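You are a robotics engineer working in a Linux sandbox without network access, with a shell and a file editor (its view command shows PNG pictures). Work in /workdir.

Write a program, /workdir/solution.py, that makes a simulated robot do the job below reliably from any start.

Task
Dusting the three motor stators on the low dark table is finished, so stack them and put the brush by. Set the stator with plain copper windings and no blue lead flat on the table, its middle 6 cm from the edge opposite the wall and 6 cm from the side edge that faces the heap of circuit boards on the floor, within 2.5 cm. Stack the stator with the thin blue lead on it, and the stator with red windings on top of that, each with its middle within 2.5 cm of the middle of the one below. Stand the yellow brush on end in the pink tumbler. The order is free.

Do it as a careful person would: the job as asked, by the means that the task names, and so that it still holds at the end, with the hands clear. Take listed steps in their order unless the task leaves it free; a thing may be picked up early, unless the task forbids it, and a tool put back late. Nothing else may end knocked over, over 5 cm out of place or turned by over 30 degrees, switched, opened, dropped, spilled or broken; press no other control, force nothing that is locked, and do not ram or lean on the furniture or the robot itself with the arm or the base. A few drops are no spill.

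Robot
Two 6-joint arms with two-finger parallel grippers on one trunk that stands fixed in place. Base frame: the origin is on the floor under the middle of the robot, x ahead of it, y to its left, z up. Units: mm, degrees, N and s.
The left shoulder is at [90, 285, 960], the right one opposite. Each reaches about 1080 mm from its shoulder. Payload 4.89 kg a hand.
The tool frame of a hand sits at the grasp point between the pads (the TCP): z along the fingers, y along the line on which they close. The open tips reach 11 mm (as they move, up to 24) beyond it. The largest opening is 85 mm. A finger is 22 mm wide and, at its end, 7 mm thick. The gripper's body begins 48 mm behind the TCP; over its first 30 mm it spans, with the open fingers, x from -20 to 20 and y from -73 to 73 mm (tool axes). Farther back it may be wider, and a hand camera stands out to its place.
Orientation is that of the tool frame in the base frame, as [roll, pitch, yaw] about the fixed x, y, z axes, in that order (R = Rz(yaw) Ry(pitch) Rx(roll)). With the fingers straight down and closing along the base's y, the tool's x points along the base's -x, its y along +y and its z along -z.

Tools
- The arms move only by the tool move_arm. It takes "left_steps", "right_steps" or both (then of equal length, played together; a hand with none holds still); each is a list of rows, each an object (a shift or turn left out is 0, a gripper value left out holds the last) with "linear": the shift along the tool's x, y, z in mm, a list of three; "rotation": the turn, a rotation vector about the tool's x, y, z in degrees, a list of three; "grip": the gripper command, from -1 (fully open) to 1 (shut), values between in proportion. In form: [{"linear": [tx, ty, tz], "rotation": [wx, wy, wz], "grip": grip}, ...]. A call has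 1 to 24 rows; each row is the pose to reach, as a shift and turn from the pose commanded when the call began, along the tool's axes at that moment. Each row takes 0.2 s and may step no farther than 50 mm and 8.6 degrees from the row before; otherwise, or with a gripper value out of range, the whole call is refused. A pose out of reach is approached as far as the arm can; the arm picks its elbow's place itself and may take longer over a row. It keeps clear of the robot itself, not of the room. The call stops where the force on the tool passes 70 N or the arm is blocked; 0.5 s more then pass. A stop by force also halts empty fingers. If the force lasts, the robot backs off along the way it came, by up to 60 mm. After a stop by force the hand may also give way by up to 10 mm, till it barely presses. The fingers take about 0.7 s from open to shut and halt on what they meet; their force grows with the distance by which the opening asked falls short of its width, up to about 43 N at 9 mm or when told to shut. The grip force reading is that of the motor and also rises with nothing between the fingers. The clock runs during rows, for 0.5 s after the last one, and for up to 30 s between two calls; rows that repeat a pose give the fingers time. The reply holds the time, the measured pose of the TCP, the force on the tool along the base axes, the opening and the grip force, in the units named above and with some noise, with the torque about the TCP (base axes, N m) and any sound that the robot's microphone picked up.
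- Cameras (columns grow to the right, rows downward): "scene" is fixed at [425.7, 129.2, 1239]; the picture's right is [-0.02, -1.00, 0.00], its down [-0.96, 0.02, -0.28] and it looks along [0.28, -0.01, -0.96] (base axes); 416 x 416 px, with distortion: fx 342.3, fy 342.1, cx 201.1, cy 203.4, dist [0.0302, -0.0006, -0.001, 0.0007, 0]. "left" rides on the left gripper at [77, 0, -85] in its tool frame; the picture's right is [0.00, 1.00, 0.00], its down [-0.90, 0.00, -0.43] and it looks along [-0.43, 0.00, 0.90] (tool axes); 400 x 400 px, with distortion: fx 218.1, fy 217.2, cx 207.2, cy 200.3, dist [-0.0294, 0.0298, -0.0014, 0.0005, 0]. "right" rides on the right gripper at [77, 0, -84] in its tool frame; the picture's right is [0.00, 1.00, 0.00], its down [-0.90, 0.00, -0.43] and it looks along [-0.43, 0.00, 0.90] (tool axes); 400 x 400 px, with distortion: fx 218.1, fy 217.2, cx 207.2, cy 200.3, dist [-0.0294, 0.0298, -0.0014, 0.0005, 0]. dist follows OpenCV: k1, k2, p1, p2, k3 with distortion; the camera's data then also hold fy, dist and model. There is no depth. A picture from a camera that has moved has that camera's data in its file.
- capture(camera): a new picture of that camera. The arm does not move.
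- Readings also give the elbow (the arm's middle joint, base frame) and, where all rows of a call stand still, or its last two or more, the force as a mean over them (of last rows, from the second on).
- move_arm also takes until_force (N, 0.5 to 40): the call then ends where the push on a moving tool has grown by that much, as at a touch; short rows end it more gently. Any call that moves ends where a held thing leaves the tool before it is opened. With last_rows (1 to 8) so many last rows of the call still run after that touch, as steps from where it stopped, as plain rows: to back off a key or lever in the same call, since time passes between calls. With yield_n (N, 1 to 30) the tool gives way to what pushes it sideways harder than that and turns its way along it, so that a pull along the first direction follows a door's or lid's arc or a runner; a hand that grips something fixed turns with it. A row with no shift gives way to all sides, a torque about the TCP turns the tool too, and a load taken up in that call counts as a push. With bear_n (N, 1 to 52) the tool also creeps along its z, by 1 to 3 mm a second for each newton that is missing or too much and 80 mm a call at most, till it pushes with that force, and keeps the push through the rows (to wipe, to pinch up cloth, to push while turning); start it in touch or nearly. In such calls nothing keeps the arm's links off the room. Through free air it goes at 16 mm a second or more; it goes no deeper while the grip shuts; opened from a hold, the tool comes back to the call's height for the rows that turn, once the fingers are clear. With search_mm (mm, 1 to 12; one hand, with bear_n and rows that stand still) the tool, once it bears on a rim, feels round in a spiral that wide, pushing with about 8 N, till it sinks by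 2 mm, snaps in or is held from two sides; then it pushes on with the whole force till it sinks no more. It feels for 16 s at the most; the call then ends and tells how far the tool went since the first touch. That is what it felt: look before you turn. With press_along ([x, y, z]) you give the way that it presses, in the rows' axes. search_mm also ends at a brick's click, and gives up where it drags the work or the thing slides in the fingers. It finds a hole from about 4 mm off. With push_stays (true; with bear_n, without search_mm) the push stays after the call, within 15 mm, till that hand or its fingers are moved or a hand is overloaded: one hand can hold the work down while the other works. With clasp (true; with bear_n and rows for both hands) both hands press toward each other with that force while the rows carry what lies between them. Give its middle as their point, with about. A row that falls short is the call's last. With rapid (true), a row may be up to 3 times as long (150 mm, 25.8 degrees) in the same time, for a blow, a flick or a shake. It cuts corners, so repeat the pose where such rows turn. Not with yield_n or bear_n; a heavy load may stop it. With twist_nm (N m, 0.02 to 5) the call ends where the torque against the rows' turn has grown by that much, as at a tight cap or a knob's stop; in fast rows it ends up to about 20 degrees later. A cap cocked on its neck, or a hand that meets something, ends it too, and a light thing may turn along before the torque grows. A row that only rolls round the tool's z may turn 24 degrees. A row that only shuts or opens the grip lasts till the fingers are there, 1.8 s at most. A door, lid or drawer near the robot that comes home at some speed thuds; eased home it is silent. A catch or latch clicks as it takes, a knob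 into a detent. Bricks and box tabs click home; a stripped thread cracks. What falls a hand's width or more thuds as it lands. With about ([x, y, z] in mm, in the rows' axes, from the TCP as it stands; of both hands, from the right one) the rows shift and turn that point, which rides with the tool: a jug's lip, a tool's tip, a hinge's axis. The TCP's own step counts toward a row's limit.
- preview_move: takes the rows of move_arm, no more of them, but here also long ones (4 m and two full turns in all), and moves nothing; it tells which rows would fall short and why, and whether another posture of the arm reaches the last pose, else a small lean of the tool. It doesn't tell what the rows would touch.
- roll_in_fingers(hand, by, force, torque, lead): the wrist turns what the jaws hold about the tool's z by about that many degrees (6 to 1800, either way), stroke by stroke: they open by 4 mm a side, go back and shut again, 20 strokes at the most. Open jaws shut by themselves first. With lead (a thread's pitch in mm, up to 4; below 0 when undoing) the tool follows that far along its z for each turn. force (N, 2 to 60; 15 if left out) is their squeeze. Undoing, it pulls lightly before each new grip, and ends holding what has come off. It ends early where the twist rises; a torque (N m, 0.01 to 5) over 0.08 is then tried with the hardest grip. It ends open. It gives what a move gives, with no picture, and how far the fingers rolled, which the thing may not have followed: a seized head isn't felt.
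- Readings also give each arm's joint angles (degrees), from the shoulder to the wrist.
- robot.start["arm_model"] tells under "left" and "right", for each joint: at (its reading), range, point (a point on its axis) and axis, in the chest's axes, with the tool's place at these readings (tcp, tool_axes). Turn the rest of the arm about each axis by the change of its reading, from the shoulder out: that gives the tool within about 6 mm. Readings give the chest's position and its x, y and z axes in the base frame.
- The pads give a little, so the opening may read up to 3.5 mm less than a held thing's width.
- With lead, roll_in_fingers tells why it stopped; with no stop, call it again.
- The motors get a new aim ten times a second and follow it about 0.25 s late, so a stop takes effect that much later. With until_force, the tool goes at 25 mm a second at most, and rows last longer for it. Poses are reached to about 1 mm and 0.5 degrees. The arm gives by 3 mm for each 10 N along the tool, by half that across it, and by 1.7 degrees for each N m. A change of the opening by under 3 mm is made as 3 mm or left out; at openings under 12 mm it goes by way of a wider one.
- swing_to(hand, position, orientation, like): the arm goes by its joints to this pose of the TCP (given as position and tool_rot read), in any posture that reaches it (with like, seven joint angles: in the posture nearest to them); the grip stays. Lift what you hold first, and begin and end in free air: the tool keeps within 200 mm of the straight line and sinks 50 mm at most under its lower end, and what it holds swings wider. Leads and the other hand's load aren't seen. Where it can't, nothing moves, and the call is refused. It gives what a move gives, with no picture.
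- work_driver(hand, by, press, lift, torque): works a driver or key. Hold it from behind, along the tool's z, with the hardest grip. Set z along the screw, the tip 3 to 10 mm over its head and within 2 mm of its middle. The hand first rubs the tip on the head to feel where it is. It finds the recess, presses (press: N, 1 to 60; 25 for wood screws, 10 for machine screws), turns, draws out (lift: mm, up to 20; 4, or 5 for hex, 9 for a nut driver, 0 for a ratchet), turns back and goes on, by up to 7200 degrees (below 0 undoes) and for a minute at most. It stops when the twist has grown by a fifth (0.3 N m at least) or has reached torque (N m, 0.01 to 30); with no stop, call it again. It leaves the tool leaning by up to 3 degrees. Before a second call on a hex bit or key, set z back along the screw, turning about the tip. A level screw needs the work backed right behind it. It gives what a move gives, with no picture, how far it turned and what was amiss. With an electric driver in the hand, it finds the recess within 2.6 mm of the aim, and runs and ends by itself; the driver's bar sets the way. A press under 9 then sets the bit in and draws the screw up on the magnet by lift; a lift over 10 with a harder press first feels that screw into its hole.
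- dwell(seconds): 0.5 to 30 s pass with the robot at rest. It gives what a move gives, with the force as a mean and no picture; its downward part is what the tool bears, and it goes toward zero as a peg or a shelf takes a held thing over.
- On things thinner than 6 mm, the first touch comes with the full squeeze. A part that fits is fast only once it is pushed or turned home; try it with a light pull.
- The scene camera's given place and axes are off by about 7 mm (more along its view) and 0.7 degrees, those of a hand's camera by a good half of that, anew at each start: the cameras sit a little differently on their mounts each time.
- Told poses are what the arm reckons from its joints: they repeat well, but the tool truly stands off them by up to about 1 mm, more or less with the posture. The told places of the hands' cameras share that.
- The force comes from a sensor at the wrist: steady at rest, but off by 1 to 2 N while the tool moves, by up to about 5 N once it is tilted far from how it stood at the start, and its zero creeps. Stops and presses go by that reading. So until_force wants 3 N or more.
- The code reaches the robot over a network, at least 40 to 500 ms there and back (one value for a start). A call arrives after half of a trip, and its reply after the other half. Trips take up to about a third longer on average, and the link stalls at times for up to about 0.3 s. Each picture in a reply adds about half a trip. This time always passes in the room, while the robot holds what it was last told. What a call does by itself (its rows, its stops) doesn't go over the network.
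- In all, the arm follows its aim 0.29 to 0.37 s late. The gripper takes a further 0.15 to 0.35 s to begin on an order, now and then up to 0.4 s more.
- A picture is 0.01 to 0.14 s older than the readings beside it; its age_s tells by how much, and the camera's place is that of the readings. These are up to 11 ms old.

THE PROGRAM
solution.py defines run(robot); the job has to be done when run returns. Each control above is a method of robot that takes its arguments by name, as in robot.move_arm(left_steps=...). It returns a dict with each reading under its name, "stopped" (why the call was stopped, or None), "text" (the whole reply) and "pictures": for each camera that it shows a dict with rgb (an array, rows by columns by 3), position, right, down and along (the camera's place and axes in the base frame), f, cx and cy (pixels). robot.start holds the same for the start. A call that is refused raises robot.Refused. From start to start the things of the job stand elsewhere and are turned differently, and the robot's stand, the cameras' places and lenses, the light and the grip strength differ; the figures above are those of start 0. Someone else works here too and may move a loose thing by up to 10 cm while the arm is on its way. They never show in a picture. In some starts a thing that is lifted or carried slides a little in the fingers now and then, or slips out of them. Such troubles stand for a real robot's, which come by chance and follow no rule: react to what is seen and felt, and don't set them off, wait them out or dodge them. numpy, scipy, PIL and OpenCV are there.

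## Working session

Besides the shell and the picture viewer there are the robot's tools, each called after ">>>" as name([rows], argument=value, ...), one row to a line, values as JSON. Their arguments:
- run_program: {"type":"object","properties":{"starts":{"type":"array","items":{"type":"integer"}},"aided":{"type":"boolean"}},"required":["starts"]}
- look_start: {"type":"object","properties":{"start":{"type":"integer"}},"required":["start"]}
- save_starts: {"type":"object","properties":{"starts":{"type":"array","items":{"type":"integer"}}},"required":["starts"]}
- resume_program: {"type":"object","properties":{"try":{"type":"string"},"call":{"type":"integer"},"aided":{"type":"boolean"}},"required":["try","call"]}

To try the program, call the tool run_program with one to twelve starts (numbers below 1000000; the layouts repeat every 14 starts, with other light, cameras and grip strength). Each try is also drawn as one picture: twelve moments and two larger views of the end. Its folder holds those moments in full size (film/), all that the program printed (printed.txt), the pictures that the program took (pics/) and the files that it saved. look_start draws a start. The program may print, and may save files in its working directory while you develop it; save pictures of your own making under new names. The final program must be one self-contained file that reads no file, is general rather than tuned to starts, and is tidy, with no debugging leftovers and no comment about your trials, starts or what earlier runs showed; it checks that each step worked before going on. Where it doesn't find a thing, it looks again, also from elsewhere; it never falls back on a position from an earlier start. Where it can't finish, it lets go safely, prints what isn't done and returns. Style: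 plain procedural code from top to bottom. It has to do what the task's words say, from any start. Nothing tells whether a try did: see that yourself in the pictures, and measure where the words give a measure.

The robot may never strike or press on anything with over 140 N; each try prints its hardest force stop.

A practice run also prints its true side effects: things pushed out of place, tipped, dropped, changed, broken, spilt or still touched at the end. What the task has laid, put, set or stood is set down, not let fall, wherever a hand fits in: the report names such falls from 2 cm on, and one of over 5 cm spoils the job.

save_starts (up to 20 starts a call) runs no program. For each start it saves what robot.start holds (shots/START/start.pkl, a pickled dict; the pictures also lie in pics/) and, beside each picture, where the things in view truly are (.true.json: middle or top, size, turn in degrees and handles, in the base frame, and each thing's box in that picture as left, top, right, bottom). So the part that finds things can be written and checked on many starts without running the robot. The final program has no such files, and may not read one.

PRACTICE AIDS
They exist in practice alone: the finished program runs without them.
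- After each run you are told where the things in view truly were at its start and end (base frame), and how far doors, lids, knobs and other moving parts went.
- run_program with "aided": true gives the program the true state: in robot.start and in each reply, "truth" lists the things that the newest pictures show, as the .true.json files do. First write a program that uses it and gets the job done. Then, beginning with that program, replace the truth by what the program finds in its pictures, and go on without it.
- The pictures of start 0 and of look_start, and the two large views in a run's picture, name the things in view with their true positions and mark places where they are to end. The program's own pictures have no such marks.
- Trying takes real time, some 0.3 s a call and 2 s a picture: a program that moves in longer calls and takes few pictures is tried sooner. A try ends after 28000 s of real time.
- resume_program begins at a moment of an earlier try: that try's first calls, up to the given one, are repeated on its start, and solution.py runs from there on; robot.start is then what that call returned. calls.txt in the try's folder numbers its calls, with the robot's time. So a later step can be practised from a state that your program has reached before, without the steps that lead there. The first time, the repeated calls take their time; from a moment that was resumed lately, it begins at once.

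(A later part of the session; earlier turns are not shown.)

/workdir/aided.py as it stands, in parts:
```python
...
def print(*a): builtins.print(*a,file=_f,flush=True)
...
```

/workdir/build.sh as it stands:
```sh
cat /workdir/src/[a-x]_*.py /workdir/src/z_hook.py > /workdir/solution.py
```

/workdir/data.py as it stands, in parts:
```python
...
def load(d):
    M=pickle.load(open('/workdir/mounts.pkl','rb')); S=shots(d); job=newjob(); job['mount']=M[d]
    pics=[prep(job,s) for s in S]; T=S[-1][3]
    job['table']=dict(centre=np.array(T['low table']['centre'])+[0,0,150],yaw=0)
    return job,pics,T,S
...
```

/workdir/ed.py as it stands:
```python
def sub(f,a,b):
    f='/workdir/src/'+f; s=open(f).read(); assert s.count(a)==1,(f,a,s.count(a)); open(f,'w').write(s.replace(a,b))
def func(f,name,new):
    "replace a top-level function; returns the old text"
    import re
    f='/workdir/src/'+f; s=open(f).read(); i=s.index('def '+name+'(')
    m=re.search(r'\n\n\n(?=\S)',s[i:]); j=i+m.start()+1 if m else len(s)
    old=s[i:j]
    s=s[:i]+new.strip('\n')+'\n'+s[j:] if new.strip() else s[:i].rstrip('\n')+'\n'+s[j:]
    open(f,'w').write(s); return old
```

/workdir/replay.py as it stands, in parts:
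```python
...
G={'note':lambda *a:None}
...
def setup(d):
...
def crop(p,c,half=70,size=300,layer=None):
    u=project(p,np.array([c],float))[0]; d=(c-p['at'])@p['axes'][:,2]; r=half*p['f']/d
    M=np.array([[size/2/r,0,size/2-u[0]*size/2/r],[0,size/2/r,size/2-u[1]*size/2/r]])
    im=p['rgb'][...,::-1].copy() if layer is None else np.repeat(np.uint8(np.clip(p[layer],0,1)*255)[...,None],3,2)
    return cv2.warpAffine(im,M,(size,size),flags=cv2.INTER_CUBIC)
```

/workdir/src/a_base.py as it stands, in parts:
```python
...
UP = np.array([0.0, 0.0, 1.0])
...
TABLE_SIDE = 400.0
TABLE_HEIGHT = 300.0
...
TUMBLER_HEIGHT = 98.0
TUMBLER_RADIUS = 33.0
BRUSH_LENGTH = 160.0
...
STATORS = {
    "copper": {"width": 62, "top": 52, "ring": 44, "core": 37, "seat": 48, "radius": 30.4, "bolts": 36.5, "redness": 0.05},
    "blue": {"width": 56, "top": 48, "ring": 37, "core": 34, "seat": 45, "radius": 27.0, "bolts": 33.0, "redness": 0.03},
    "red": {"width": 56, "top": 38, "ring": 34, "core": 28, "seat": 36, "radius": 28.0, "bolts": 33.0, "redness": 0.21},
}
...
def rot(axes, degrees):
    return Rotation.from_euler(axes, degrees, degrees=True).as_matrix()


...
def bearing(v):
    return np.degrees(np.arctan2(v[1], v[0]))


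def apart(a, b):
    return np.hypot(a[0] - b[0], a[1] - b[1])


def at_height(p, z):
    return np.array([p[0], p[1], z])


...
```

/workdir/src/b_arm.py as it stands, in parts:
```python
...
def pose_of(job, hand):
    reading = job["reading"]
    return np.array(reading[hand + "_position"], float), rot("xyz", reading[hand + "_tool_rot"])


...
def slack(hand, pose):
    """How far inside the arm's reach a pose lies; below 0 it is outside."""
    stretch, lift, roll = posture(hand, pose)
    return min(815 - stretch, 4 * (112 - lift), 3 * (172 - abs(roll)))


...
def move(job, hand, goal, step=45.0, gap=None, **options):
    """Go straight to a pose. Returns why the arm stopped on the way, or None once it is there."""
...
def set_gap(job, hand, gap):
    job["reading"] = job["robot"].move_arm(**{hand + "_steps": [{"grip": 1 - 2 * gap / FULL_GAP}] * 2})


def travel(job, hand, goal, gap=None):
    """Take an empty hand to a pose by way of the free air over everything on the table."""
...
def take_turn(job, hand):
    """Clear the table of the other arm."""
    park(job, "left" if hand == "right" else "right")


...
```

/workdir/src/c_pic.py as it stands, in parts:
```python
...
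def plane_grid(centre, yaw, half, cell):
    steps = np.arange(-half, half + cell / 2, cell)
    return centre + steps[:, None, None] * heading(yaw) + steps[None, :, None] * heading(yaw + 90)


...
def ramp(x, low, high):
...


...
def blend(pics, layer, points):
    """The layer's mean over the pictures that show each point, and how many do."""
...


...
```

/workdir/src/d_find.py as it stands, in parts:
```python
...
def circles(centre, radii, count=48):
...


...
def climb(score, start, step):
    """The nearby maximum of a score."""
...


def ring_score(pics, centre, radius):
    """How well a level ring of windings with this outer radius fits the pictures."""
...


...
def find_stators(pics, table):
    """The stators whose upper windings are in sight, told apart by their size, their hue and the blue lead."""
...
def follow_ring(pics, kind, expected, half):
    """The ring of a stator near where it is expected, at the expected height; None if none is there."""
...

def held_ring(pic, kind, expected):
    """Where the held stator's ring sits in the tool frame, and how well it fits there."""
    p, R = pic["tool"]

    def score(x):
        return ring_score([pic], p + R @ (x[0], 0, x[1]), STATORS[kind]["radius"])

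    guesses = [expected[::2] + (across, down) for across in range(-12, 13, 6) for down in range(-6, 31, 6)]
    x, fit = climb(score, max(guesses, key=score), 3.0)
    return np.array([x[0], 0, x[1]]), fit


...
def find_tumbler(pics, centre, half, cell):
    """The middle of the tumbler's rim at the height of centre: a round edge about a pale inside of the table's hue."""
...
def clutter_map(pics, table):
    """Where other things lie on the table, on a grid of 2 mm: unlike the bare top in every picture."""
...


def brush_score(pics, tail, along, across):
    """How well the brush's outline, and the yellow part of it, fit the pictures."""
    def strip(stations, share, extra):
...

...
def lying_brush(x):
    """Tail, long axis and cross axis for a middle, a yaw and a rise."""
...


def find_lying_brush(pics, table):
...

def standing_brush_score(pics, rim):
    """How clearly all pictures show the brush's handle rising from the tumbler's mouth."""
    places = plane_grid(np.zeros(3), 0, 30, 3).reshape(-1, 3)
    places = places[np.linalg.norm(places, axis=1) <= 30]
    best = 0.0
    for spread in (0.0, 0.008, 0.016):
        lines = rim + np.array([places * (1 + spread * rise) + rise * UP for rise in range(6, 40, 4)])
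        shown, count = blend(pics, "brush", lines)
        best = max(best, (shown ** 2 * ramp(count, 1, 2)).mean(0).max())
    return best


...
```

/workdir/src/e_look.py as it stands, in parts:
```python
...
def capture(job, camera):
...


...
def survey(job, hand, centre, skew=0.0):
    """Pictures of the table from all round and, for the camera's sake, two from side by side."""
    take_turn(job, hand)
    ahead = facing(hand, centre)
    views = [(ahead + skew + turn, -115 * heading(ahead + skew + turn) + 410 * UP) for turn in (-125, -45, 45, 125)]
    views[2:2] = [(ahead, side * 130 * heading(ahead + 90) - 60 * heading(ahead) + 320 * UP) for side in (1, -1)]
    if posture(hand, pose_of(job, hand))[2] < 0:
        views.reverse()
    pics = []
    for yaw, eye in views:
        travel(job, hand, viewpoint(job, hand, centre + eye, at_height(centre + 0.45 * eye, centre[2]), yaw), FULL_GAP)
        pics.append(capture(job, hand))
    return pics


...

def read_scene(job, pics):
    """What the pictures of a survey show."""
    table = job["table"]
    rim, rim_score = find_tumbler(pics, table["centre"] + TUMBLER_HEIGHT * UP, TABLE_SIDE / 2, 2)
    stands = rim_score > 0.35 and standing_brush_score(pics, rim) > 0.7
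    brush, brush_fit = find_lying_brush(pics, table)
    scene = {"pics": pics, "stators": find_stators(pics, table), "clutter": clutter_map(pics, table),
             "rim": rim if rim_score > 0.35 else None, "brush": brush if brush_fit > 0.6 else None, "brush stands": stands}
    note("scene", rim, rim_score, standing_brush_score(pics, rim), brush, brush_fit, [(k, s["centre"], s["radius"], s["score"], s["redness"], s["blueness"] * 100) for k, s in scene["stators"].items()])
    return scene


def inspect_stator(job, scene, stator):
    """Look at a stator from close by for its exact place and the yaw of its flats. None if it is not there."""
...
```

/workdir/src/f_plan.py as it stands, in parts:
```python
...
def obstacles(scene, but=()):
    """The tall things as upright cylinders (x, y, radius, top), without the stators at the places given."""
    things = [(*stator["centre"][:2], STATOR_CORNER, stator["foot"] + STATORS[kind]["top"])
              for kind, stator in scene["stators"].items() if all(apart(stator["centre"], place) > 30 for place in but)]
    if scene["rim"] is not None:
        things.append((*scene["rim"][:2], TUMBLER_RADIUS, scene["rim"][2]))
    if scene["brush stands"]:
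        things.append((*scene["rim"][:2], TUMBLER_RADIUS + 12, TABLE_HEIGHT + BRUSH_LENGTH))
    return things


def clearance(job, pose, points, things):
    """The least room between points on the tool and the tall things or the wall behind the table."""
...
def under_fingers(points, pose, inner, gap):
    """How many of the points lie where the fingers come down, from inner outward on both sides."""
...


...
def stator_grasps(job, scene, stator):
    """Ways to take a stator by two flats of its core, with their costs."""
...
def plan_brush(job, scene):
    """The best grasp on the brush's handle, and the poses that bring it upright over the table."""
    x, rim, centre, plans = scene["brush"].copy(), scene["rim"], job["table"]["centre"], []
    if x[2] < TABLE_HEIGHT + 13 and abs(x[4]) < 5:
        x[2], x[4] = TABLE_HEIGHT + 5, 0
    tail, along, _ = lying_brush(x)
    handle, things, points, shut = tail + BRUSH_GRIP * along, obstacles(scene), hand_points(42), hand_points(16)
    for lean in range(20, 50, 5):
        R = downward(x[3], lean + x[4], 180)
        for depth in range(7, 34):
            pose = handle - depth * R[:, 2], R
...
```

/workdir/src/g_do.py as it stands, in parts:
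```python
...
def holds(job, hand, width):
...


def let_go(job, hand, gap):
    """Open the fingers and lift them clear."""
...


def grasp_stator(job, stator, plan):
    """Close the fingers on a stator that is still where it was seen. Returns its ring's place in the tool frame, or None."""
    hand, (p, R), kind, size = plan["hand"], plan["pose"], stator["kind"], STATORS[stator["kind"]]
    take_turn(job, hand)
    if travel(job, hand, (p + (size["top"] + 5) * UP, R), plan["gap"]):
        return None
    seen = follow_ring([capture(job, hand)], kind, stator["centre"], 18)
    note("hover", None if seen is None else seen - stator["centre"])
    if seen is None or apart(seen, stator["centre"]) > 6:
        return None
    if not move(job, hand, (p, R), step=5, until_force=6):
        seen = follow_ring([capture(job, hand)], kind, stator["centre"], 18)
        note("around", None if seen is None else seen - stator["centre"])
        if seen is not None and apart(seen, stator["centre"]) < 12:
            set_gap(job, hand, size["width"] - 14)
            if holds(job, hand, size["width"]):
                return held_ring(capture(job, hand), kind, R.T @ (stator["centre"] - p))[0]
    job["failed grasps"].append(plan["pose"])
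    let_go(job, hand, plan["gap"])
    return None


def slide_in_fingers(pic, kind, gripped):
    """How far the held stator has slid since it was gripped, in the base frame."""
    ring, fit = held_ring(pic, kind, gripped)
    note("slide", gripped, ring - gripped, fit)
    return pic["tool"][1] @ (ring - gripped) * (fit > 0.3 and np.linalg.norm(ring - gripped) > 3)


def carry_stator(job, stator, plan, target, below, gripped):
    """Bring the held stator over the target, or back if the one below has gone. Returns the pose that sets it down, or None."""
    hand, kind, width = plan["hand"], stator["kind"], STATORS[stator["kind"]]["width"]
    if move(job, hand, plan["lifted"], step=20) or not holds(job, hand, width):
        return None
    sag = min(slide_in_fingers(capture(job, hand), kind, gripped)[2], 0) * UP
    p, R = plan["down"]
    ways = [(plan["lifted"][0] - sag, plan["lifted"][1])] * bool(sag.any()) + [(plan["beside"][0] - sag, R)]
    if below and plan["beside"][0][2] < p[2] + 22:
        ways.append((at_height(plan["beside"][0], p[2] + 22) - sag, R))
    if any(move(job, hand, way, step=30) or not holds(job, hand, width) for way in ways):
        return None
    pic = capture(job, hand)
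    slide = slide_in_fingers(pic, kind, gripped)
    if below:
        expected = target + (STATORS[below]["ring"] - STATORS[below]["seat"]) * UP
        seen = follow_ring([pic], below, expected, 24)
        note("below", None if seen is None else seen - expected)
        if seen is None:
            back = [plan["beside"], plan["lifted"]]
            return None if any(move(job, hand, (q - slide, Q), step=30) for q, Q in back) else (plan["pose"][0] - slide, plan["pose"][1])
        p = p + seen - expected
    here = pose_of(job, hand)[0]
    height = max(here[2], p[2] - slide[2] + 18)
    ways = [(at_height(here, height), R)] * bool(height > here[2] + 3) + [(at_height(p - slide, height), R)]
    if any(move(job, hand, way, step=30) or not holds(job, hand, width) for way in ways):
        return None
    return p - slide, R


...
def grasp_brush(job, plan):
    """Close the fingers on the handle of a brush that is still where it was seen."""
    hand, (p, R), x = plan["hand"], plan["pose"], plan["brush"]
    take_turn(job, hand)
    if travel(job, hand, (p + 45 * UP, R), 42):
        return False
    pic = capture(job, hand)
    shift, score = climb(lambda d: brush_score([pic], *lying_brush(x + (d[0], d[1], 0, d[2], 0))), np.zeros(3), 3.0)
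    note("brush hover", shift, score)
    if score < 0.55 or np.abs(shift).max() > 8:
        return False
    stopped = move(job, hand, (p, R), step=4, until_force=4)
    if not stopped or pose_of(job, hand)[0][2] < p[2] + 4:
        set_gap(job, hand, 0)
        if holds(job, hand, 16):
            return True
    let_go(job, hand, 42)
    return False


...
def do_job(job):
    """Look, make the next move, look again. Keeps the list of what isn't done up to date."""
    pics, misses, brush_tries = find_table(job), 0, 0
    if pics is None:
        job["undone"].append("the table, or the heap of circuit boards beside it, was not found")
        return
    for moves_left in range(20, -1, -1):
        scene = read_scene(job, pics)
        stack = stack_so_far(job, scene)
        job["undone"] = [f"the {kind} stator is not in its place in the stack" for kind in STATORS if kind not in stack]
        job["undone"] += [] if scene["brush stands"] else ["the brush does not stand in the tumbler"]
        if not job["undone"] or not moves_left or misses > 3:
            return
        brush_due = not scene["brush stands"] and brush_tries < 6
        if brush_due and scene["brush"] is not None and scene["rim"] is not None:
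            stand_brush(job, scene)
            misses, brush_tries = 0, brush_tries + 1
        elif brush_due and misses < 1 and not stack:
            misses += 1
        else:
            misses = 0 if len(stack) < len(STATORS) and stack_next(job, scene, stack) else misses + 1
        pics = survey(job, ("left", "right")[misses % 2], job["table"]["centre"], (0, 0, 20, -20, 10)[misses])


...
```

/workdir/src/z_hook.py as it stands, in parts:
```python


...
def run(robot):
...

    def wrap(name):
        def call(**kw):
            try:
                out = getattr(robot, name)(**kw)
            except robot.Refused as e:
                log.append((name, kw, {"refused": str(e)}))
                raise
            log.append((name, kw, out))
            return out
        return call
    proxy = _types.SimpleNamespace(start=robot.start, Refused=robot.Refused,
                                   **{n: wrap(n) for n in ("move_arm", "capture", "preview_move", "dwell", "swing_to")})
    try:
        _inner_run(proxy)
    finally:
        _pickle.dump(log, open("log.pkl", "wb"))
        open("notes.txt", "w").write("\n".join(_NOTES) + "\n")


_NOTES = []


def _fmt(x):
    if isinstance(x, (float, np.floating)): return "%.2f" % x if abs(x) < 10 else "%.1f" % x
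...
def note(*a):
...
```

```bash
cd /workdir; python3 - <<'EOF'
import sys; sys.path.insert(0,'/workdir')
from ed import *
func('d_find.py','standing_brush_score','''
def find_standing_brush(pics, rim):
    """The line rising from the tumbler's mouth that looks most like the brush's handle: a point on it, and how clear it is."""
    places = plane_grid(np.zeros(3), 0, 30, 3).reshape(-1, 3)
    places = places[np.linalg.norm(places, axis=1) <= 30]
    lines = rim + np.array([np.vstack([places * (1 + spread * rise) for spread in (0, 0.008, 0.016)]) + rise * UP
                            for rise in range(6, 40, 4)])
    shown, count = blend(pics, "brush", lines)
    scores = (shown ** 2 * ramp(count, 1, 2)).mean(0)
    return lines[-1, scores >= 0.9 * scores.max()].mean(0), scores.max()
''')
func('e_look.py','read_scene','''
def read_scene(job, pics):
    """What the pictures of a survey show; None stands for a thing that they don't."""
    table = job["table"]
    rim, rim_score = find_tumbler(pics, table["centre"] + TUMBLER_HEIGHT * UP, TABLE_SIDE / 2, 2)
    standing, standing_score = find_standing_brush(pics, rim)
    lying, lying_score = find_lying_brush(pics, table)
    scene = {"stators": find_stators(pics, table), "clutter": clutter_map(pics, table), "rim": rim if rim_score > 0.35 else None,
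             "standing brush": standing if rim_score > 0.35 and standing_score > 0.7 else None,
             "lying brush": lying if lying_score > 0.6 else None}
    note("scene", rim, rim_score, standing_score, lying, lying_score, [(k, s["centre"], s["radius"], s["score"], s["redness"], s["blueness"] * 100) for k, s in scene["stators"].items()], standing)
    return scene
''')
sub('f_plan.py','''    if scene["brush stands"]:
        things.append((*scene["rim"][:2], TUMBLER_RADIUS + 12, TABLE_HEIGHT + BRUSH_LENGTH))
''','''    if scene["standing brush"] is not None:
        things.append((*scene["standing brush"][:2], 20, TABLE_HEIGHT + BRUSH_LENGTH))
''')
sub('f_plan.py','scene["brush"].copy()','scene["lying brush"].copy()')
sub('g_do.py','''        job["undone"] += [] if scene["brush stands"] else ["the brush does not stand in the tumbler"]
''','''        job["undone"] += ["the brush does not stand in the tumbler"] * (scene["standing brush"] is None)
''')
sub('g_do.py','''        brush_due = not scene["brush stands"] and brush_tries < 6
        if brush_due and scene["brush"] is not None and''','''        brush_due = scene["standing brush"] is None and brush_tries < 6
        if brush_due and scene["lying brush"] is not None and''')
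func('d_find.py','held_ring','''
def slide_ring(pic, kind, start, shifts):
    """Which of the shifts from start puts a held stator's ring where the picture shows it, and how well it fits there."""
    scores = [ring_score([pic], start + shift, STATORS[kind]["radius"]) for shift in shifts]
    return shifts[np.argmax(scores)], max(scores)
''')
func('g_do.py','grasp_stator','''
def grasp_stator(job, stator, plan):
    """Close the fingers on a stator that is still where it was seen. Returns its ring's place in the tool frame, or None."""
    hand, (p, R), kind, size = plan["hand"], plan["pose"], stator["kind"], STATORS[stator["kind"]]
    if travel(job, hand, (p + (size["top"] + 5) * UP, R), plan["gap"]):
        return None
    seen = follow_ring([capture(job, hand)], kind, stator["centre"], 18)
    note("hover", None if seen is None else seen - stator["centre"])
    if seen is None or apart(seen, stator["centre"]) > 10 or abs((seen - stator["centre"]) @ R[:, 1]) > 5:
        return None
    if not move(job, hand, (p, R), step=5, until_force=6):
        set_gap(job, hand, size["width"] - 14)
        shift, fit = slide_ring(capture(job, hand), kind, stator["centre"], np.outer(range(-14, 15), np.cross(UP, R[:, 1])))
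        note("around", shift, fit)
        if holds(job, hand, size["width"]) and fit > 0.3:
            return R.T @ (stator["centre"] + shift - p)
    job["failed grasps"].append(plan["pose"])
    let_go(job, hand, plan["gap"])
    return None
''')
func('g_do.py','slide_in_fingers','''
def sag_in_fingers(pic, kind, gripped):
    """How far the held stator has slid down since it was gripped."""
    p, R = pic["tool"]
    shift, fit = slide_ring(pic, kind, p + R @ gripped, np.outer(range(31), -UP))
    note("slide", gripped, shift, fit)
    return -shift[2] if fit > 0.3 else 0.0
''')
func('g_do.py','carry_stator','''
def carry(job, hand, width, poses, raised_by=0.0):
    """Go through the poses with a thing in the fingers. False if the arm is stopped or the thing is lost."""
    return not any(move(job, hand, (p + raised_by * UP, R), step=25) or not holds(job, hand, width) for p, R in poses)


def carry_stator(job, stator, plan, target, below, gripped):
    """Bring the held stator over the target, or back if the one below has gone. Returns the pose that sets it down, or None."""
    hand, kind, width, (p, R) = plan["hand"], stator["kind"], STATORS[stator["kind"]]["width"], plan["down"]
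    if not carry(job, hand, width, [plan["lifted"]]):
        return None
    sag, beside = sag_in_fingers(capture(job, hand), kind, gripped), plan["beside"][0]
    ways = [plan["lifted"]] * (sag > 3) + [plan["beside"]]
    if below and beside[2] < p[2] + 22:
        ways.append((at_height(beside, p[2] + 22), R))
    if not carry(job, hand, width, ways, sag):
        return None
    pic = capture(job, hand)
    sag = sag_in_fingers(pic, kind, gripped)
    if below:
        expected = target + (STATORS[below]["ring"] - STATORS[below]["seat"]) * UP
        seen = follow_ring([pic], below, expected, 24)
        note("below", None if seen is None else seen - expected)
        if seen is None:
            back = carry(job, hand, width, [plan["beside"], plan["lifted"]], sag)
            return (plan["pose"][0] + sag * UP, plan["pose"][1]) if back else None
        p = p + seen - expected
    here = pose_of(job, hand)[0]
    height = max(here[2], p[2] + sag + 18)
    ways = [(at_height(here, height), R)] * (height > here[2] + 3) + [(at_height(p, height), R)]
    return (p + sag * UP, R) if carry(job, hand, width, ways) else None
''')
sub('g_do.py','''    take_turn(job, hand)
    if travel(job, hand, (p + 45 * UP, R), 42):''','''    if travel(job, hand, (p + 45 * UP, R), 42):''')
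sub('g_do.py','[plan["lifted"]] * (sag > 3)','[plan["lifted"]] * int(sag > 3)')
sub('g_do.py','* (height > here[2] + 3)','* int(height > here[2] + 3)')
EOF
sh build.sh; cat > t_s.py <<'EOF'
from replay import *
G['in_reach']=lambda *a:True
job,pics=setup('runs/013_start105'); job['failed grasps']=[]
job['goal']=np.array([542,0,300.])
log=pickle.load(open('runs/013_start105/log.pkl','rb'))
pv=[i for i,l in enumerate(log) if l[0]=='preview_move']; print(pv)
P=[p for p in pics if p['call']<pv[2]]
scene=read_scene(job,P[-8:-2]); print(scene['standing brush'],scene['rim'],P[-1]['T']['yellow brush'])
st=dict(scene['stators']['blue'],yaw=82,foot=300.)
lead=circles(st['centre']+6*UP,np.arange(30,58,2),120); st['lead']=lead[blend(P[-2:],'blue',lead)[0]>0.3]
print(((st['lead']-st['centre'])@rot('z',-98))[::3,:2].round().tolist())
for g in stator_grasps(job,scene,st)[:14]:
    p,R=g['pose']; print(g['hand'],'%.0f'%g['cost'],p,Rotation.from_matrix(R).as_euler('xyz',degrees=True),g['gap'],'clear %.1f'%clearance(job,g['pose'],g['points'],obstacles(scene,[st['centre']])),'slack %.0f'%slack(g['hand'],g['pose']),under_fingers(st['lead'],g['pose'],28,g['gap']))
EOF
python3 t_s.py
```

```text
[27, 65, 105, 144]
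[808.11 -32.78 436.  ] [778.99 -25.99 398.  ] {'name': 'yellow brush', 'centre': [794.0, -30.0, 381.0], 'size': [161.0, 31.0, 10.0], 'yaw': 158.0, 'tilt': 70, 'foot_top_z': [304.0, 459.0]}
[[21.0, -24.0], [24.0, -24.0], [28.0, -23.0], [35.0, -19.0], [45.0, -8.0], [48.0, -6.0], [50.0, -6.0], [52.0, -6.0], [54.0, -4.0]]
left 72 [693.33  25.76 332.  ] [-180.  -24.  -98.] 78 clear 8.2 slack 54 0
left 77 [693.33  25.76 332.  ] [-180.  -24.  -98.] 70 clear 9.7 slack 54 0
left 104 [692.08  16.85 332.  ] [-180.  -24.  -98.] 78 clear 1.1 slack 53 0
left 105 [700.99  15.6  332.  ] [180. -12.  -8.] 70 clear 14.3 slack 20 2
left 105 [692.08  16.85 332.  ] [-180.  -24.  -98.] 70 clear 3.2 slack 53 0
left 106 [700.99  15.6  332.  ] [180.   0. 172.] 70 clear 13.0 slack 52 2
left 108 [693.33  25.76 332.  ] [-180.  -12.  -98.] 70 clear 4.4 slack 59 0
left 109 [693.33  25.76 332.  ] [-180.  -12.  -98.] 78 clear 2.1 slack 59 0
right 110 [700.99  15.6  332.  ] [180. -12.  -8.] 70 clear 14.3 slack 46 2
left 111 [700.99  15.6  332.  ] [180. -24.  -8.] 70 clear 24.8 slack 20 2
right 111 [700.99  15.6  332.  ] [180.   0. 172.] 70 clear 13.0 slack 44 2
right 113 [693.33  25.76 332.  ] [-180.  -12.  -98.] 70 clear 4.4 slack 20 0
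right 114 [693.33  25.76 332.  ] [-180.  -12.  -98.] 78 clear 2.1 slack 20 0
right 116 [700.99  15.6  332.  ] [180. -24.  -8.] 70 clear 24.8 slack 37 2
```

```bash
cd /workdir; python3 - <<'EOF'
import pickle,glob,re
for d in sorted(glob.glob('runs/0*')):
    try: L=open(d+'/calls.txt').read().splitlines()
    except: continue
    try: log=pickle.load(open(d+'/log.pkl','rb'))
    except: continue
    if log[0][0]!='start': continue
    prev=None
    for i,(n,kw,r) in enumerate(log):
        if n=='move_arm':
            if r.get('stopped') and 'left the tool' in r['stopped']:
                h=list(kw)[0].split('_')[0]
                print(d,i,r['stopped'][:18],len(kw[h+'_steps']),prev[h+'_position'],prev[h+'_finger_gap'],'->',r[h+'_position'],r[h+'_finger_gap'])
            prev=r
EOF
grep -l "left the tool" runs/00*/printed.txt runs/00*/calls.txt 2>/dev/null; grep -h -B2 "left the tool" runs/00[1-5]*/printed.txt 2>/dev/null | cut -c1-200 | head -20
```

```text
Traceback (most recent call last):
  File "<stdin>", line 7, in <module>
KeyError: 0
```

```bash
cd /workdir; cat > slips.py <<'EOF'
import pickle,glob,re,sys
for d in sorted(glob.glob(sys.argv[1])):
    try:
        log=pickle.load(open(d+'/log.pkl','rb'))
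        if log[0][0]!='start': continue
    except Exception: continue
    prev=None
    for i,(n,kw,r) in enumerate(log):
        if n=='move_arm':
            if r.get('stopped') and 'left the tool' in r['stopped']:
                h=list(kw)[0].split('_')[0]
                print(d,i,r['stopped'][:18],len(kw[h+'_steps']),prev[h+'_position'],prev[h+'_finger_gap'],'->',r[h+'_position'],r[h+'_finger_gap'])
            prev=r
EOF
python3 slips.py 'runs/0*'; grep -l "left the tool" runs/00*/printed.txt runs/00*/calls.txt 2>/dev/null
```

```text
runs/011_start0 113 stopped in row 4 ( 4 [726.4, 22.1, 331.9] 55.9 -> [725.7, 22.6, 376.9] 42.4
runs/012_start12 74 stopped in row 4 ( 4 [590.2, 75.3, 332.0] 61.9 -> [590.3, 75.2, 376.7] 48.1
runs/013_start107 74 stopped in row 4 ( 4 [537.9, 18.0, 334.0] 62.2 -> [537.0, 18.4, 375.1] 48.1
```

```bash
cd /workdir; cp src/z_hook.py src/hook_plain.txt; python3 - <<'EOF'
import sys; sys.path.insert(0,'/workdir')
from ed import *
sub('z_hook.py','''            log.append((name, kw, out))
            return out
''','''            log.append((name, kw, out))
            if name == "move_arm" and inject:
                h = list(kw)[0].split("_")[0]
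                gap = out[h + "_finger_gap"]
                if out[h + "_finger_force"] > 15:
                    if not state["n"]: state["k"] += 1
                    state["n"] += 1
                    if (state["k"], state["n"] - 1) == inject:
                        note("INJECT", inject, out[h + "_position"])
                        robot.move_arm(**{h + "_steps": [{"grip": 1 - 2 * (gap + 10) / 85}] * 3})
                        out = robot.move_arm(**{h + "_steps": [{"grip": 1 - 2 * max(gap - 14, 0) / 85}] * 2})
                        log.append((name, kw, out))
                else:
                    state["n"] = 0
            return out
''')
sub('z_hook.py','''    def wrap(name):''','''    cop = [t["centre"] for t in robot.start["truth"] if t["name"] == "copper stator"][0]
    inject = next((v for k, v in _INJECT.items() if abs(k[0] - cop[0]) < 2 and abs(k[1] - cop[1]) < 2), None)
    state = {"k": 0, "n": 0}

    def wrap(name):''')
open('/workdir/src/z_hook.py','a').write('''

_INJECT = {(639, 125): (1, 1), (632, 16): (1, 1), (645, -7): (1, 2), (619, -70): (1, 3), (567, -17): (3, 3), (621, -24): (4, 3), (538, 19): (1, 1)}
''')
EOF
sh build.sh
```

```text
(no output)
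```

>>> run_program(starts=[0,1,2,3,5,6,9], aided=true)

```text
start 0: the program ran to its end; ended at 409 s after 230 calls; force stops 0; side effects: none; picture: runs/014_start0/film.png
truly, at the start (base frame, mm): copper stator middle [639.0, 125.0, 326.0], turned -107.0 degrees; low table middle [732.0, 190.0, 150.0], turned -90.0 degrees; stator with a blue lead middle [723.0, 21.0, 324.0], turned -156.0 degrees; red stator middle [725.0, 271.0, 319.0], turned -128.0 degrees; yellow brush middle [544.0, 183.0, 305.0], turned 12.0 degrees; pink tumbler middle [838.0, 34.0, 349.0], turned 87.0 degrees; small red screwdriver middle [724.0, 358.0, 306.0], turned 8.0 degrees; plastic lever middle [668.0, 338.0, 303.0], turned 7.0 degrees; yellow screwdriver middle [788.0, 278.0, 309.0], turned -45.0 degrees; brown screwdriver middle [716.0, 211.0, 313.0], turned -32.0 degrees; remote control middle [814.0, 290.0, 311.0], turned -49.0 degrees; adapter cord middle [928.0, -16.0, 391.0]; small dark blue capacitor middle [648.0, 227.0, 305.0], turned -20.0 degrees; pale blue box capacitor middle [633.0, 231.0, 302.0], turned -38.0 degrees; white capacitor middle [608.0, 232.0, 303.0], turned -82.0 degrees; ceramic resistor middle [657.0, 218.0, 302.0], turned 2.0 degrees
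truly, at the end (base frame, mm): copper stator middle [593.0, 51.0, 326.0], turned -108.0 degrees; low table middle [732.0, 190.0, 150.0], turned -90.0 degrees; stator with a blue lead middle [582.0, 40.0, 373.0], turned -141.0 degrees; red stator middle [594.0, 48.0, 413.0], turned -128.0 degrees; yellow brush middle [530.0, 196.0, 310.0], turned -10.0 degrees; pink tumbler middle [838.0, 34.0, 349.0], turned 87.0 degrees; plastic lever middle [668.0, 338.0, 303.0], turned 7.0 degrees; small red screwdriver middle [724.0, 358.0, 306.0], turned 8.0 degrees; brown screwdriver middle [716.0, 211.0, 313.0], turned -32.0 degrees; white capacitor middle [608.0, 232.0, 303.0], turned -82.0 degrees; yellow screwdriver middle [788.0, 278.0, 309.0], turned -45.0 degrees; pale blue box capacitor middle [633.0, 231.0, 302.0], turned -38.0 degrees
Not done: the brush does not stand in the tumbler

start 1: the program ran to its end; ended at 575 s after 302 calls; force stops 0; side effects: brush table on the floor; picture: runs/014_start1/film.png
truly, at the start (base frame, mm): copper stator middle [632.0, 16.0, 326.0], turned 124.0 degrees; low table middle [732.0, 140.0, 150.0], turned -90.0 degrees; stator with a blue lead middle [737.0, 1.0, 324.0], turned -98.0 degrees; red stator middle [725.0, 221.0, 319.0], turned -128.0 degrees; yellow brush middle [544.0, 133.0, 305.0], turned 12.0 degrees; pink tumbler middle [868.0, -30.0, 349.0], turned -10.0 degrees; plastic lever middle [668.0, 288.0, 303.0], turned 7.0 degrees; small red screwdriver middle [724.0, 308.0, 306.0], turned 8.0 degrees; brown screwdriver middle [716.0, 161.0, 313.0], turned -32.0 degrees; yellow screwdriver middle [788.0, 228.0, 309.0], turned -45.0 degrees; white capacitor middle [608.0, 182.0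, 303.0], turned -82.0 degrees; small dark blue capacitor middle [648.0, 177.0, 305.0], turned -20.0 degrees; pale blue box capacitor middle [633.0, 181.0, 302.0], turned -38.0 degrees; small dark blue capacitor middle [625.0, 173.0, 303.0], turned -15.0 degrees; small black capacitor middle [627.0, 165.0, 303.0], turned 7.0 degrees; ceramic resistor middle [657.0, 168.0, 302.0], turned 2.0 degrees
truly, at the end (base frame, mm): copper stator middle [593.0, -2.0, 326.0], turned 124.0 degrees; low table middle [732.0, 140.0, 150.0], turned -90.0 degrees; stator with a blue lead middle [582.0, -10.0, 373.0], turned -128.0 degrees; red stator middle [592.0, 2.0, 413.0], turned -136.0 degrees; yellow brush middle [321.0, 47.0, 5.0], turned 64.0 degrees; pink tumbler middle [868.0, -30.0, 349.0], turned -10.0 degrees; plastic lever middle [668.0, 288.0, 303.0], turned 7.0 degrees; small red screwdriver middle [724.0, 308.0, 306.0], turned 8.0 degrees
Not done: the brush does not stand in the tumbler

start 2: the program ran to its end; ended at 372 s after 198 calls; force stops 0; side effects: none; picture: runs/014_start2/film.png
truly, at the start (base frame, mm): copper stator middle [645.0, -7.0, 326.0], turned -56.0 degrees; low table middle [732.0, 140.0, 150.0], turned -90.0 degrees; stator with a blue lead middle [737.0, 1.0, 324.0], turned -98.0 degrees; red stator middle [725.0, 221.0, 319.0], turned -128.0 degrees; yellow brush middle [544.0, 133.0, 305.0], turned 12.0 degrees; pink tumbler middle [870.0, -20.0, 349.0], turned -90.0 degrees; brown screwdriver middle [716.0, 161.0, 313.0], turned -32.0 degrees; plastic lever middle [668.0, 288.0, 303.0], turned 7.0 degrees; small dark blue capacitor middle [648.0, 177.0, 305.0], turned -20.0 degrees; pale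 blue box capacitor middle [633.0, 181.0, 302.0], turned -38.0 degrees; white capacitor middle [608.0, 182.0, 303.0], turned -82.0 degrees; small dark blue capacitor middle [625.0, 173.0, 303.0], turned -15.0 degrees; small red screwdriver middle [724.0, 308.0, 306.0], turned 8.0 degrees; yellow screwdriver middle [788.0, 228.0, 309.0], turned -45.0 degrees; ceramic resistor middle [657.0, 168.0, 302.0], turned 2.0 degrees; beige plastic scrap middle [678.0, 156.0, 304.0], turned -70.0 degrees
truly, at the end (base frame, mm): copper stator middle [590.0, 3.0, 326.0], turned -56.0 degrees; low table middle [732.0, 140.0, 150.0], turned -90.0 degrees; stator with a blue lead middle [580.0, -10.0, 373.0], turned -128.0 degrees; red stator middle [588.0, 0.0, 413.0], turned -128.0 degrees; yellow brush middle [888.0, -23.0, 382.0], turned 153.0 degrees; pink tumbler middle [869.0, -20.0, 349.0], turned -90.0 degrees; plastic lever middle [668.0, 288.0, 303.0], turned 7.0 degrees; small red screwdriver middle [724.0, 308.0, 306.0], turned 8.0 degrees

start 3: the program ran to its end; ended at 564 s after 282 calls; force stops 0; side effects: none; picture: runs/014_start3/film.png
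truly, at the start (base frame, mm): copper stator middle [619.0, -70.0, 326.0], turned 93.0 degrees; low table middle [732.0, 90.0, 150.0], turned -90.0 degrees; stator with a blue lead middle [760.0, -66.0, 324.0], turned -2.0 degrees; red stator middle [725.0, 171.0, 319.0], turned -128.0 degrees; yellow brush middle [544.0, 83.0, 305.0], turned 12.0 degrees; pink tumbler middle [870.0, -70.0, 349.0], turned -90.0 degrees; small red screwdriver middle [724.0, 258.0, 306.0], turned 8.0 degrees; adapter cord middle [928.0, -116.0, 391.0]; plastic lever middle [668.0, 238.0, 303.0], turned 7.0 degrees; yellow screwdriver middle [788.0, 178.0, 309.0], turned -45.0 degrees; brown screwdriver middle [716.0, 111.0, 313.0], turned -32.0 degrees; remote control middle [814.0, 190.0, 311.0], turned -49.0 degrees; small dark blue capacitor middle [648.0, 127.0, 305.0], turned -20.0 degrees; pale blue box capacitor middle [633.0, 131.0, 302.0], turned -38.0 degrees
truly, at the end (base frame, mm): copper stator middle [591.0, -52.0, 326.0], turned 92.0 degrees; low table middle [732.0, 90.0, 150.0], turned -90.0 degrees; stator with a blue lead middle [603.0, -41.0, 373.0], turned 43.0 degrees; red stator middle [592.0, -50.0, 413.0], turned -128.0 degrees; yellow brush middle [809.0, -48.0, 305.0], turned 114.0 degrees; pink tumbler middle [870.0, -70.0, 349.0], turned -90.0 degrees
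Not done: the brush does not stand in the tumbler

start 5: the program ran to its end; ended at 450 s after 207 calls; force stops 0; side effects: none; picture: runs/014_start5/film.png
truly, at the start (base frame, mm): copper stator middle [567.0, -17.0, 326.0], turned 151.0 degrees; low table middle [682.0, 140.0, 150.0], turned -90.0 degrees; stator with a blue lead middle [687.0, 1.0, 324.0], turned -98.0 degrees; red stator middle [675.0, 221.0, 319.0], turned -128.0 degrees; yellow brush middle [494.0, 133.0, 305.0], turned 12.0 degrees; pink tumbler middle [820.0, -20.0, 349.0], turned -90.0 degrees; plastic lever middle [618.0, 288.0, 303.0], turned 7.0 degrees; brown screwdriver middle [666.0, 161.0, 313.0], turned -32.0 degrees; small red screwdriver middle [674.0, 308.0, 306.0], turned 8.0 degrees; yellow screwdriver middle [738.0, 228.0, 309.0], turned -45.0 degrees; small dark blue capacitor middle [598.0, 177.0, 305.0], turned -20.0 degrees; white capacitor middle [558.0, 182.0, 303.0], turned -82.0 degrees; pale blue box capacitor middle [583.0, 181.0, 302.0], turned -38.0 degrees; small dark blue capacitor middle [575.0, 173.0, 303.0], turned -15.0 degrees; small black capacitor middle [577.0, 165.0, 303.0], turned 7.0 degrees; ceramic resistor middle [607.0, 168.0, 302.0], turned 2.0 degrees
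truly, at the end (base frame, mm): copper stator middle [543.0, -2.0, 326.0], turned 150.0 degrees; low table middle [682.0, 140.0, 150.0], turned -90.0 degrees; stator with a blue lead middle [532.0, -10.0, 373.0], turned -132.0 degrees; red stator middle [541.0, 1.0, 413.0], turned -128.0 degrees; yellow brush middle [837.0, -28.0, 382.0], turned 160.0 degrees; pink tumbler middle [820.0, -20.0, 349.0], turned -90.0 degrees; plastic lever middle [618.0, 288.0, 303.0], turned 7.0 degrees; small red screwdriver middle [674.0, 308.0, 306.0], turned 8.0 degrees; yellow screwdriver middle [738.0, 228.0, 309.0], turned -45.0 degrees; brown screwdriver middle [666.0, 161.0, 313.0], turned -32.0 degrees

start 6: the program ran to its end; ended at 410 s after 236 calls; force stops 0; side effects: none; picture: runs/014_start6/film.png
truly, at the start (base frame, mm): copper stator middle [621.0, -24.0, 326.0], turned -171.0 degrees; low table middle [732.0, 140.0, 150.0], turned -90.0 degrees; stator with a blue lead middle [737.0, 1.0, 324.0], turned -98.0 degrees; red stator middle [725.0, 221.0, 319.0], turned -128.0 degrees; yellow brush middle [544.0, 133.0, 305.0], turned 12.0 degrees; pink tumbler middle [889.0, -20.0, 349.0], turned 69.0 degrees; small red screwdriver middle [724.0, 308.0, 306.0], turned 8.0 degrees; yellow screwdriver middle [788.0, 228.0, 309.0], turned -45.0 degrees; plastic lever middle [668.0, 288.0, 303.0], turned 7.0 degrees; remote control middle [814.0, 240.0, 311.0], turned -49.0 degrees; brown screwdriver middle [716.0, 161.0, 313.0], turned -32.0 degrees; adapter cord middle [928.0, -66.0, 391.0]; small dark blue capacitor middle [648.0, 177.0, 305.0], turned -20.0 degrees; small black capacitor middle [605.0, 197.0, 303.0], turned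 -80.0 degrees; pale blue box capacitor middle [633.0, 181.0, 302.0], turned -38.0 degrees; white plastic scrap middle [562.0, 41.0, 301.0], turned -80.0 degrees
truly, at the end (base frame, mm): copper stator middle [597.0, -1.0, 326.0], turned -169.0 degrees; low table middle [732.0, 140.0, 150.0], turned -90.0 degrees; stator with a blue lead middle [587.0, -11.0, 373.0], turned -128.0 degrees; red stator middle [597.0, 0.0, 413.0], turned -130.0 degrees; yellow brush middle [906.0, -30.0, 383.0], turned 147.0 degrees; pink tumbler middle [889.0, -20.0, 349.0], turned 69.0 degrees; plastic lever middle [668.0, 288.0, 303.0], turned 7.0 degrees; small red screwdriver middle [724.0, 308.0, 306.0], turned 8.0 degrees

start 9: the program ran to its end; ended at 371 s after 199 calls; force stops 0; side effects: black chip was pushed out of place; picture: runs/014_start9/film.png
truly, at the start (base frame, mm): copper stator middle [538.0, 19.0, 326.0], turned -78.0 degrees; low table middle [682.0, 190.0, 150.0], turned -90.0 degrees; stator with a blue lead middle [687.0, 51.0, 324.0], turned -98.0 degrees; red stator middle [675.0, 271.0, 319.0], turned -128.0 degrees; yellow brush middle [494.0, 183.0, 305.0], turned 12.0 degrees; pink tumbler middle [820.0, 30.0, 349.0], turned -90.0 degrees; adapter cord middle [878.0, -16.0, 391.0]; brown screwdriver middle [666.0, 211.0, 313.0], turned -32.0 degrees; plastic lever middle [618.0, 338.0, 303.0], turned 7.0 degrees; white capacitor middle [558.0, 232.0, 303.0], turned -82.0 degrees; pale blue box capacitor middle [583.0, 231.0, 302.0], turned -38.0 degrees; small red screwdriver middle [674.0, 358.0, 306.0], turned 8.0 degrees; ceramic resistor middle [607.0, 218.0, 302.0], turned 2.0 degrees; yellow screwdriver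 middle [738.0, 278.0, 309.0], turned -45.0 degrees; beige plastic scrap middle [628.0, 206.0, 304.0], turned -70.0 degrees; remote control middle [764.0, 290.0, 311.0], turned -49.0 degrees
truly, at the end (base frame, mm): copper stator middle [541.0, 53.0, 326.0], turned -78.0 degrees; low table middle [682.0, 190.0, 150.0], turned -90.0 degrees; stator with a blue lead middle [534.0, 40.0, 373.0], turned -128.0 degrees; red stator middle [545.0, 51.0, 413.0], turned -128.0 degrees; yellow brush middle [837.0, 23.0, 382.0], turned 149.0 degrees; pink tumbler middle [820.0, 30.0, 349.0], turned -90.0 degrees; plastic lever middle [618.0, 338.0, 303.0], turned 7.0 degrees; small red screwdriver middle [674.0, 358.0, 306.0], turned 8.0 degrees; brown screwdriver middle [666.0, 211.0, 313.0], turned -32.0 degrees; yellow screwdriver middle [738.0, 278.0, 309.0], turned -45.0 degrees; white capacitor middle [558.0, 233.0, 303.0], turned -82.0 degrees; pale blue box capacitor middle [583.0, 231.0, 302.0], turned -38.0 degrees; ceramic resistor middle [607.0, 218.0, 302.0], turned 2.0 degrees
```

```bash
cd /workdir; cat > btrack.py <<'EOF'
import pickle,sys,re
for d in sys.argv[1:]:
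    print('==',d)
    log=pickle.load(open(d+'/log.pkl','rb')); last=None; o=[]
    for i,(n,kw,r) in enumerate(log):
        if 'left_position' in r: rd=r
        for t in r.get('truth',[]) or []:
            if t['name']=='yellow brush':
                k=(tuple(round(v) for v in t['centre']),round(t['yaw']),t['tilt'])
                if last is None or max(abs(a-b) for a,b in zip(k[0],last[0]))>3: o.append('%d:%s y%d t%d'%(i,k[0],k[1],k[2])); last=k
    print(' | '.join(o[:14]))
    L=[l.strip() for l in open(d+'/notes.txt')]
    o=[]
    for l in L:
        if l.startswith('scene'): l='S '+' '.join(l.split()[5:12])
        elif not re.match('brush|INJ|held|look|in |hidden',l): continue
        if not o or o[-1][:20]!=l[:20]: o.append(l[:62])
    print(' | '.join(o[:18]))
EOF
python3 btrack.py runs/014_start{0,1,2,3,9}
```

```text
== runs/014_start0
0:(544, 183, 305) y12 t1 | 34:(544, 183, 381) y12 t0 | 35:(530, 196, 310) y-10 t90
S 0.00 [542.4 181.6 304.4 11.9 0.5] 0.82 | brush plan left 19.7 [32.0 7.0 55.0] -16.4 8 | brush hover [3.4 0.8 0.0] 0.85 | INJECT (1 1) (491.7 171.2 386.9) | S 0.01 [511.0 196.1 308.0 174.7 -13.1] 0.48 | S 0.00 [510.3 196.1 309.3 175.3 -8.8] 0.46 | S 0.01 [510.6 196.0 306.6 174.3 -12.0] 0.47 | S 0.01 [511.1 196.2 307.5 173.9 -11.4] 0.47 | S 0.01 [510.8 196.7 308.1 174.3 -13.1] 0.48 | S 0.00 [511.6 195.3 310.6 172.1 -12.9] 0.47 | S 0.00 [510.8 194.7 306.7 173.9 -11.8] 0.47 | S 0.00 [512.6 202.5 307.6 167.8 -8.4] 0.45 | S 0.00 [512.1 196.2 308.0 174.9 -13.7] 0.48
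== runs/014_start1
0:(544, 133, 305) y12 t1 | 37:(536, 131, 348) y12 t32 | 38:(321, 47, 5) y64 t180
S 0.00 [542.5 132.8 306.4 11.8 0.4] 0.82 | brush plan right 39.2 [32.0 7.0 60.0] 30.7 14 | brush hover [3.6 0.8 0.4] 0.85 | INJECT (1 1) (491.9 121.9 387.3) | S 0.01 [763.0 246.3 330.5 -52.6 10.9] 0.36 | S 0.00 [761.2 247.6 333.4 -55.9 14.6] 0.37 | S 0.00 [760.1 248.0 332.6 -55.5 16.8] 0.36 | S 0.00 [762.2 247.8 333.2 -51.8 15.1] 0.36 | S 0.00 [761.0 248.3 334.2 -52.5 17.1] 0.36 | S 0.00 [762.4 246.5 331.3 -52.9 11.9] 0.36 | S 0.00 [759.7 248.6 334.6 -54.1 18.7] 0.36 | S 0.00 [755.7 247.8 343.9 -60.6 24.9] 0.34 | S 0.00 [763.0 245.5 330.5 -53.6 10.1] 0.36 | S 0.00 [761.7 246.9 334.5 -55.9 15.3] 0.37 | S 0.00 [762.6 245.9 330.6 -54.0 11.4] 0.36
== runs/014_start2
0:(544, 133, 305) y12 t1 | 35:(543, 134, 382) y11 t1 | 36:(652, 121, 418) y11 t1 | 37:(645, 120, 305) y21 t0 | 60:(645, 120, 364) y19 t0 | 61:(719, 118, 401) y19 t0 | 62:(744, 92, 502) y151 t83 | 63:(767, -50, 503) y151 t82 | 65:(877, -16, 503) y149 t83 | 66:(877, -17, 398) y149 t83 | 67:(877, -17, 385) y150 t82 | 69:(888, -23, 382) y153 t73
S 0.00 [541.3 134.2 307.0 11.9 0.9] 0.78 | brush plan left 31.7 [32.0 7.0 50.0] -33.5 8 | brush hover [3.7 0.4 -0.3] 0.86 | INJECT (1 2) (597.9 111.4 423.3) | S 0.01 [643.3 122.4 307.3 21.0 0.0] 0.75 | brush plan left 83.6 [32.0 28.0 55.0] -18.4 8 | brush hover [1.9 0.0 0.8] 0.84 | held [31.8 27.8 55.3] 0.15 | look [-2.0 0.0 0.0] 0.58 -18.4 8 -2.54 | in [861.3 -14.1 449.8] [862.0 -14.6 450.5] 424.7 stopped in ro | hidden 0.96 0.00 | S 1.00 [908.1 -31.8 379.0 156.1 1.9] 0.38 | S 1.00 [921.7 -38.4 384.1 -25.3 6.4] 0.50 | S 1.00 [922.0 -38.3 384.9 -24.7 8.4] 0.50 | S 1.00 [921.6 -38.1 393.3 -25.0 17.1] 0.50
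== runs/014_start3
0:(544, 83, 305) y12 t1 | 35:(544, 84, 382) y10 t1 | 36:(653, 71, 417) y11 t0 | 37:(714, 47, 496) y-133 t81 | 38:(809, -48, 305) y114 t0
S 0.00 [543.8 84.6 305.4 11.7 0.5] 0.80 | brush plan right 25.5 [32.0 7.0 55.0] 13.5 8 | brush hover [3.1 -2.7 0.0] 0.84 | INJECT (1 3) (714.8 51.7 548.8) | S 0.00 [809.7 -45.7 308.3 114.2 0.4] 0.74 | S 0.00 [809.7 -46.3 307.7 114.0 0.4] 0.75 | S 0.00 [810.0 -46.4 307.4 114.1 0.3] 0.75 | S 0.00 [809.8 -46.3 307.7 114.1 0.3] 0.75 | S 0.00 [809.8 -46.4 307.7 114.0 0.3] 0.75 | S 0.00 [809.6 -45.9 308.3 114.2 0.7] 0.75 | S 0.00 [809.9 -46.5 307.2 114.0 0.6] 0.75 | S 0.00 [809.9 -46.3 307.3 114.2 0.5] 0.75 | S 0.03 [809.4 -49.2 308.3 112.9 -0.6] 0.73 | S 0.03 [809.9 -46.5 307.1 114.0 0.6] 0.74 | S 0.04 [810.6 -49.1 308.0 113.9 -0.9] 0.74 | S 0.00 [809.9 -46.2 306.9 114.1 0.7] 0.74
== runs/014_start9
0:(494, 183, 305) y12 t1 | 34:(494, 183, 380) y11 t0 | 35:(472, 213, 304) y0 t177 | 61:(473, 214, 380) y-2 t177 | 62:(588, 184, 414) y-2 t178 | 63:(674, 151, 500) y158 t107 | 64:(727, -9, 500) y158 t107 | 66:(828, 28, 502) y142 t101 | 67:(828, 27, 398) y143 t101 | 68:(828, 27, 384) y143 t101 | 70:(837, 23, 382) y149 t108
S 0.00 [495.4 183.6 305.5 11.7 0.2] 0.81 | brush plan left 24.0 [32.0 7.0 60.0] -17.1 8 | brush hover [3.2 -0.0 0.0] 0.87 | INJECT (1 1) (444.7 173.3 387.2) | S 0.00 [473.6 214.4 304.6 -0.3 1.8] 0.80 | brush plan left 41.9 [32.0 7.0 65.0] -17.1 14 | brush hover [3.8 -1.0 0.4] 0.87 | held [31.4 7.2 64.6] 0.01 | look [-2.0 4.0 0.0] 0.58 -17.1 14 3.63 | in [828.6 26.1 435.3] [829.0 25.9 435.5] 422.6 stopped in row  | hidden 0.96 0.00 | S 1.00 [843.8 21.0 404.7 156.0 -72.2] 0.49 | S 1.00 [855.3 8.0 418.8 -43.1 53.2] 0.57 | S 1.00 [859.7 -2.7 411.0 -50.3 37.1] 0.51 | S 1.00 [856.3 9.4 418.0 -37.7 50.4] 0.59
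```

```bash
cd /workdir; cat > t_s.py <<'EOF'
from replay import *
def fits(P,table):
    out=[]
    for width in (1,0.45):
        def lb(x):
            t,a,c=lying_brush(x); return t,a,c*width
        best=(None,0)
        for height in (7,35,103):
            grid=plane_grid(table['centre']+height*UP,table['yaw'],300,2)
            yellow,count=blend(P,'yellow',grid)
            n,labels,stats,_=cv2.connectedComponentsWithStats(np.uint8((yellow>0.55)&(count>1.5)))
            for label in [k for k in np.argsort(-stats[:,4])[1:3] if stats[k,4]>100]:
                pts=grid[labels==label]; yaw=bearing(np.linalg.svd(pts-pts.mean(0),full_matrices=False)[2][0])
                for way in(yaw,yaw+180):
                    f=climb(lambda x:brush_score(P,*lb(x)),np.append(pts.mean(0),(way,0)),5.)
                    if f[1]>best[1]: best=f
        out.append(best)
    return out
job,pics=setup('runs/014_start0')
print(fits(pics[6:12],job['table'])); print(fits(pics[14:20],job['table']),pics[19]['T']['yellow brush']); print(fits(pics[-6:],job['table']))
cv2.imwrite('v/s.png',np.vstack([np.hstack([crop(p,np.array([530,196,310.]),100,260,l) for p in pics[14:20]]) for l in(None,'brush','yellow')]))
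job,pics=setup('runs/014_start1');print(fits(pics[-6:],job['table']))
job,pics=setup('runs/014_start9');print(fits(pics[-6:],job['table']))
EOF
python3 t_s.py
```

```text
[(array([542.46, 181.61, 304.37,  11.88,   0.4 ]), np.float64(0.8204952822986131)), (array([541.94, 186.92, 305.85,  13.69,  -0.15]), np.float64(0.4831345177586381))]
[(array([510.97, 196.57, 308.25, 174.34, -12.92]), np.float64(0.44508683535534593)), (array([526.72, 196.09, 313.33, -10.28,   8.03]), np.float64(0.500751144314878))] {'name': 'yellow brush', 'centre': [530.0, 196.0, 310.0], 'size': [161.0, 31.0, 10.0], 'yaw': -10.0, 'tilt': 90, 'foot_top_z': [281.0, 338.0]}
[(array([512.08, 196.19, 307.99, 174.91, -13.66]), np.float64(0.47694366650217884)), (array([526.16, 195.83, 314.59, -10.24,   7.8 ]), np.float64(0.5272278902862589))]
[(array([762.55, 245.93, 330.6 , -54.  ,  11.39]), np.float64(0.3599579855065776)), (array([723.71, 287.4 , 325.62, -41.41,  -2.84]), np.float64(0.24510912572272656))]
[(array([856.3 ,   9.37, 417.99, -37.73,  50.43]), np.float64(0.5869410432482678)), (array([879.32,   0.8 , 386.91, -21.09,  17.57]), np.float64(0.3652304481404891))]
```

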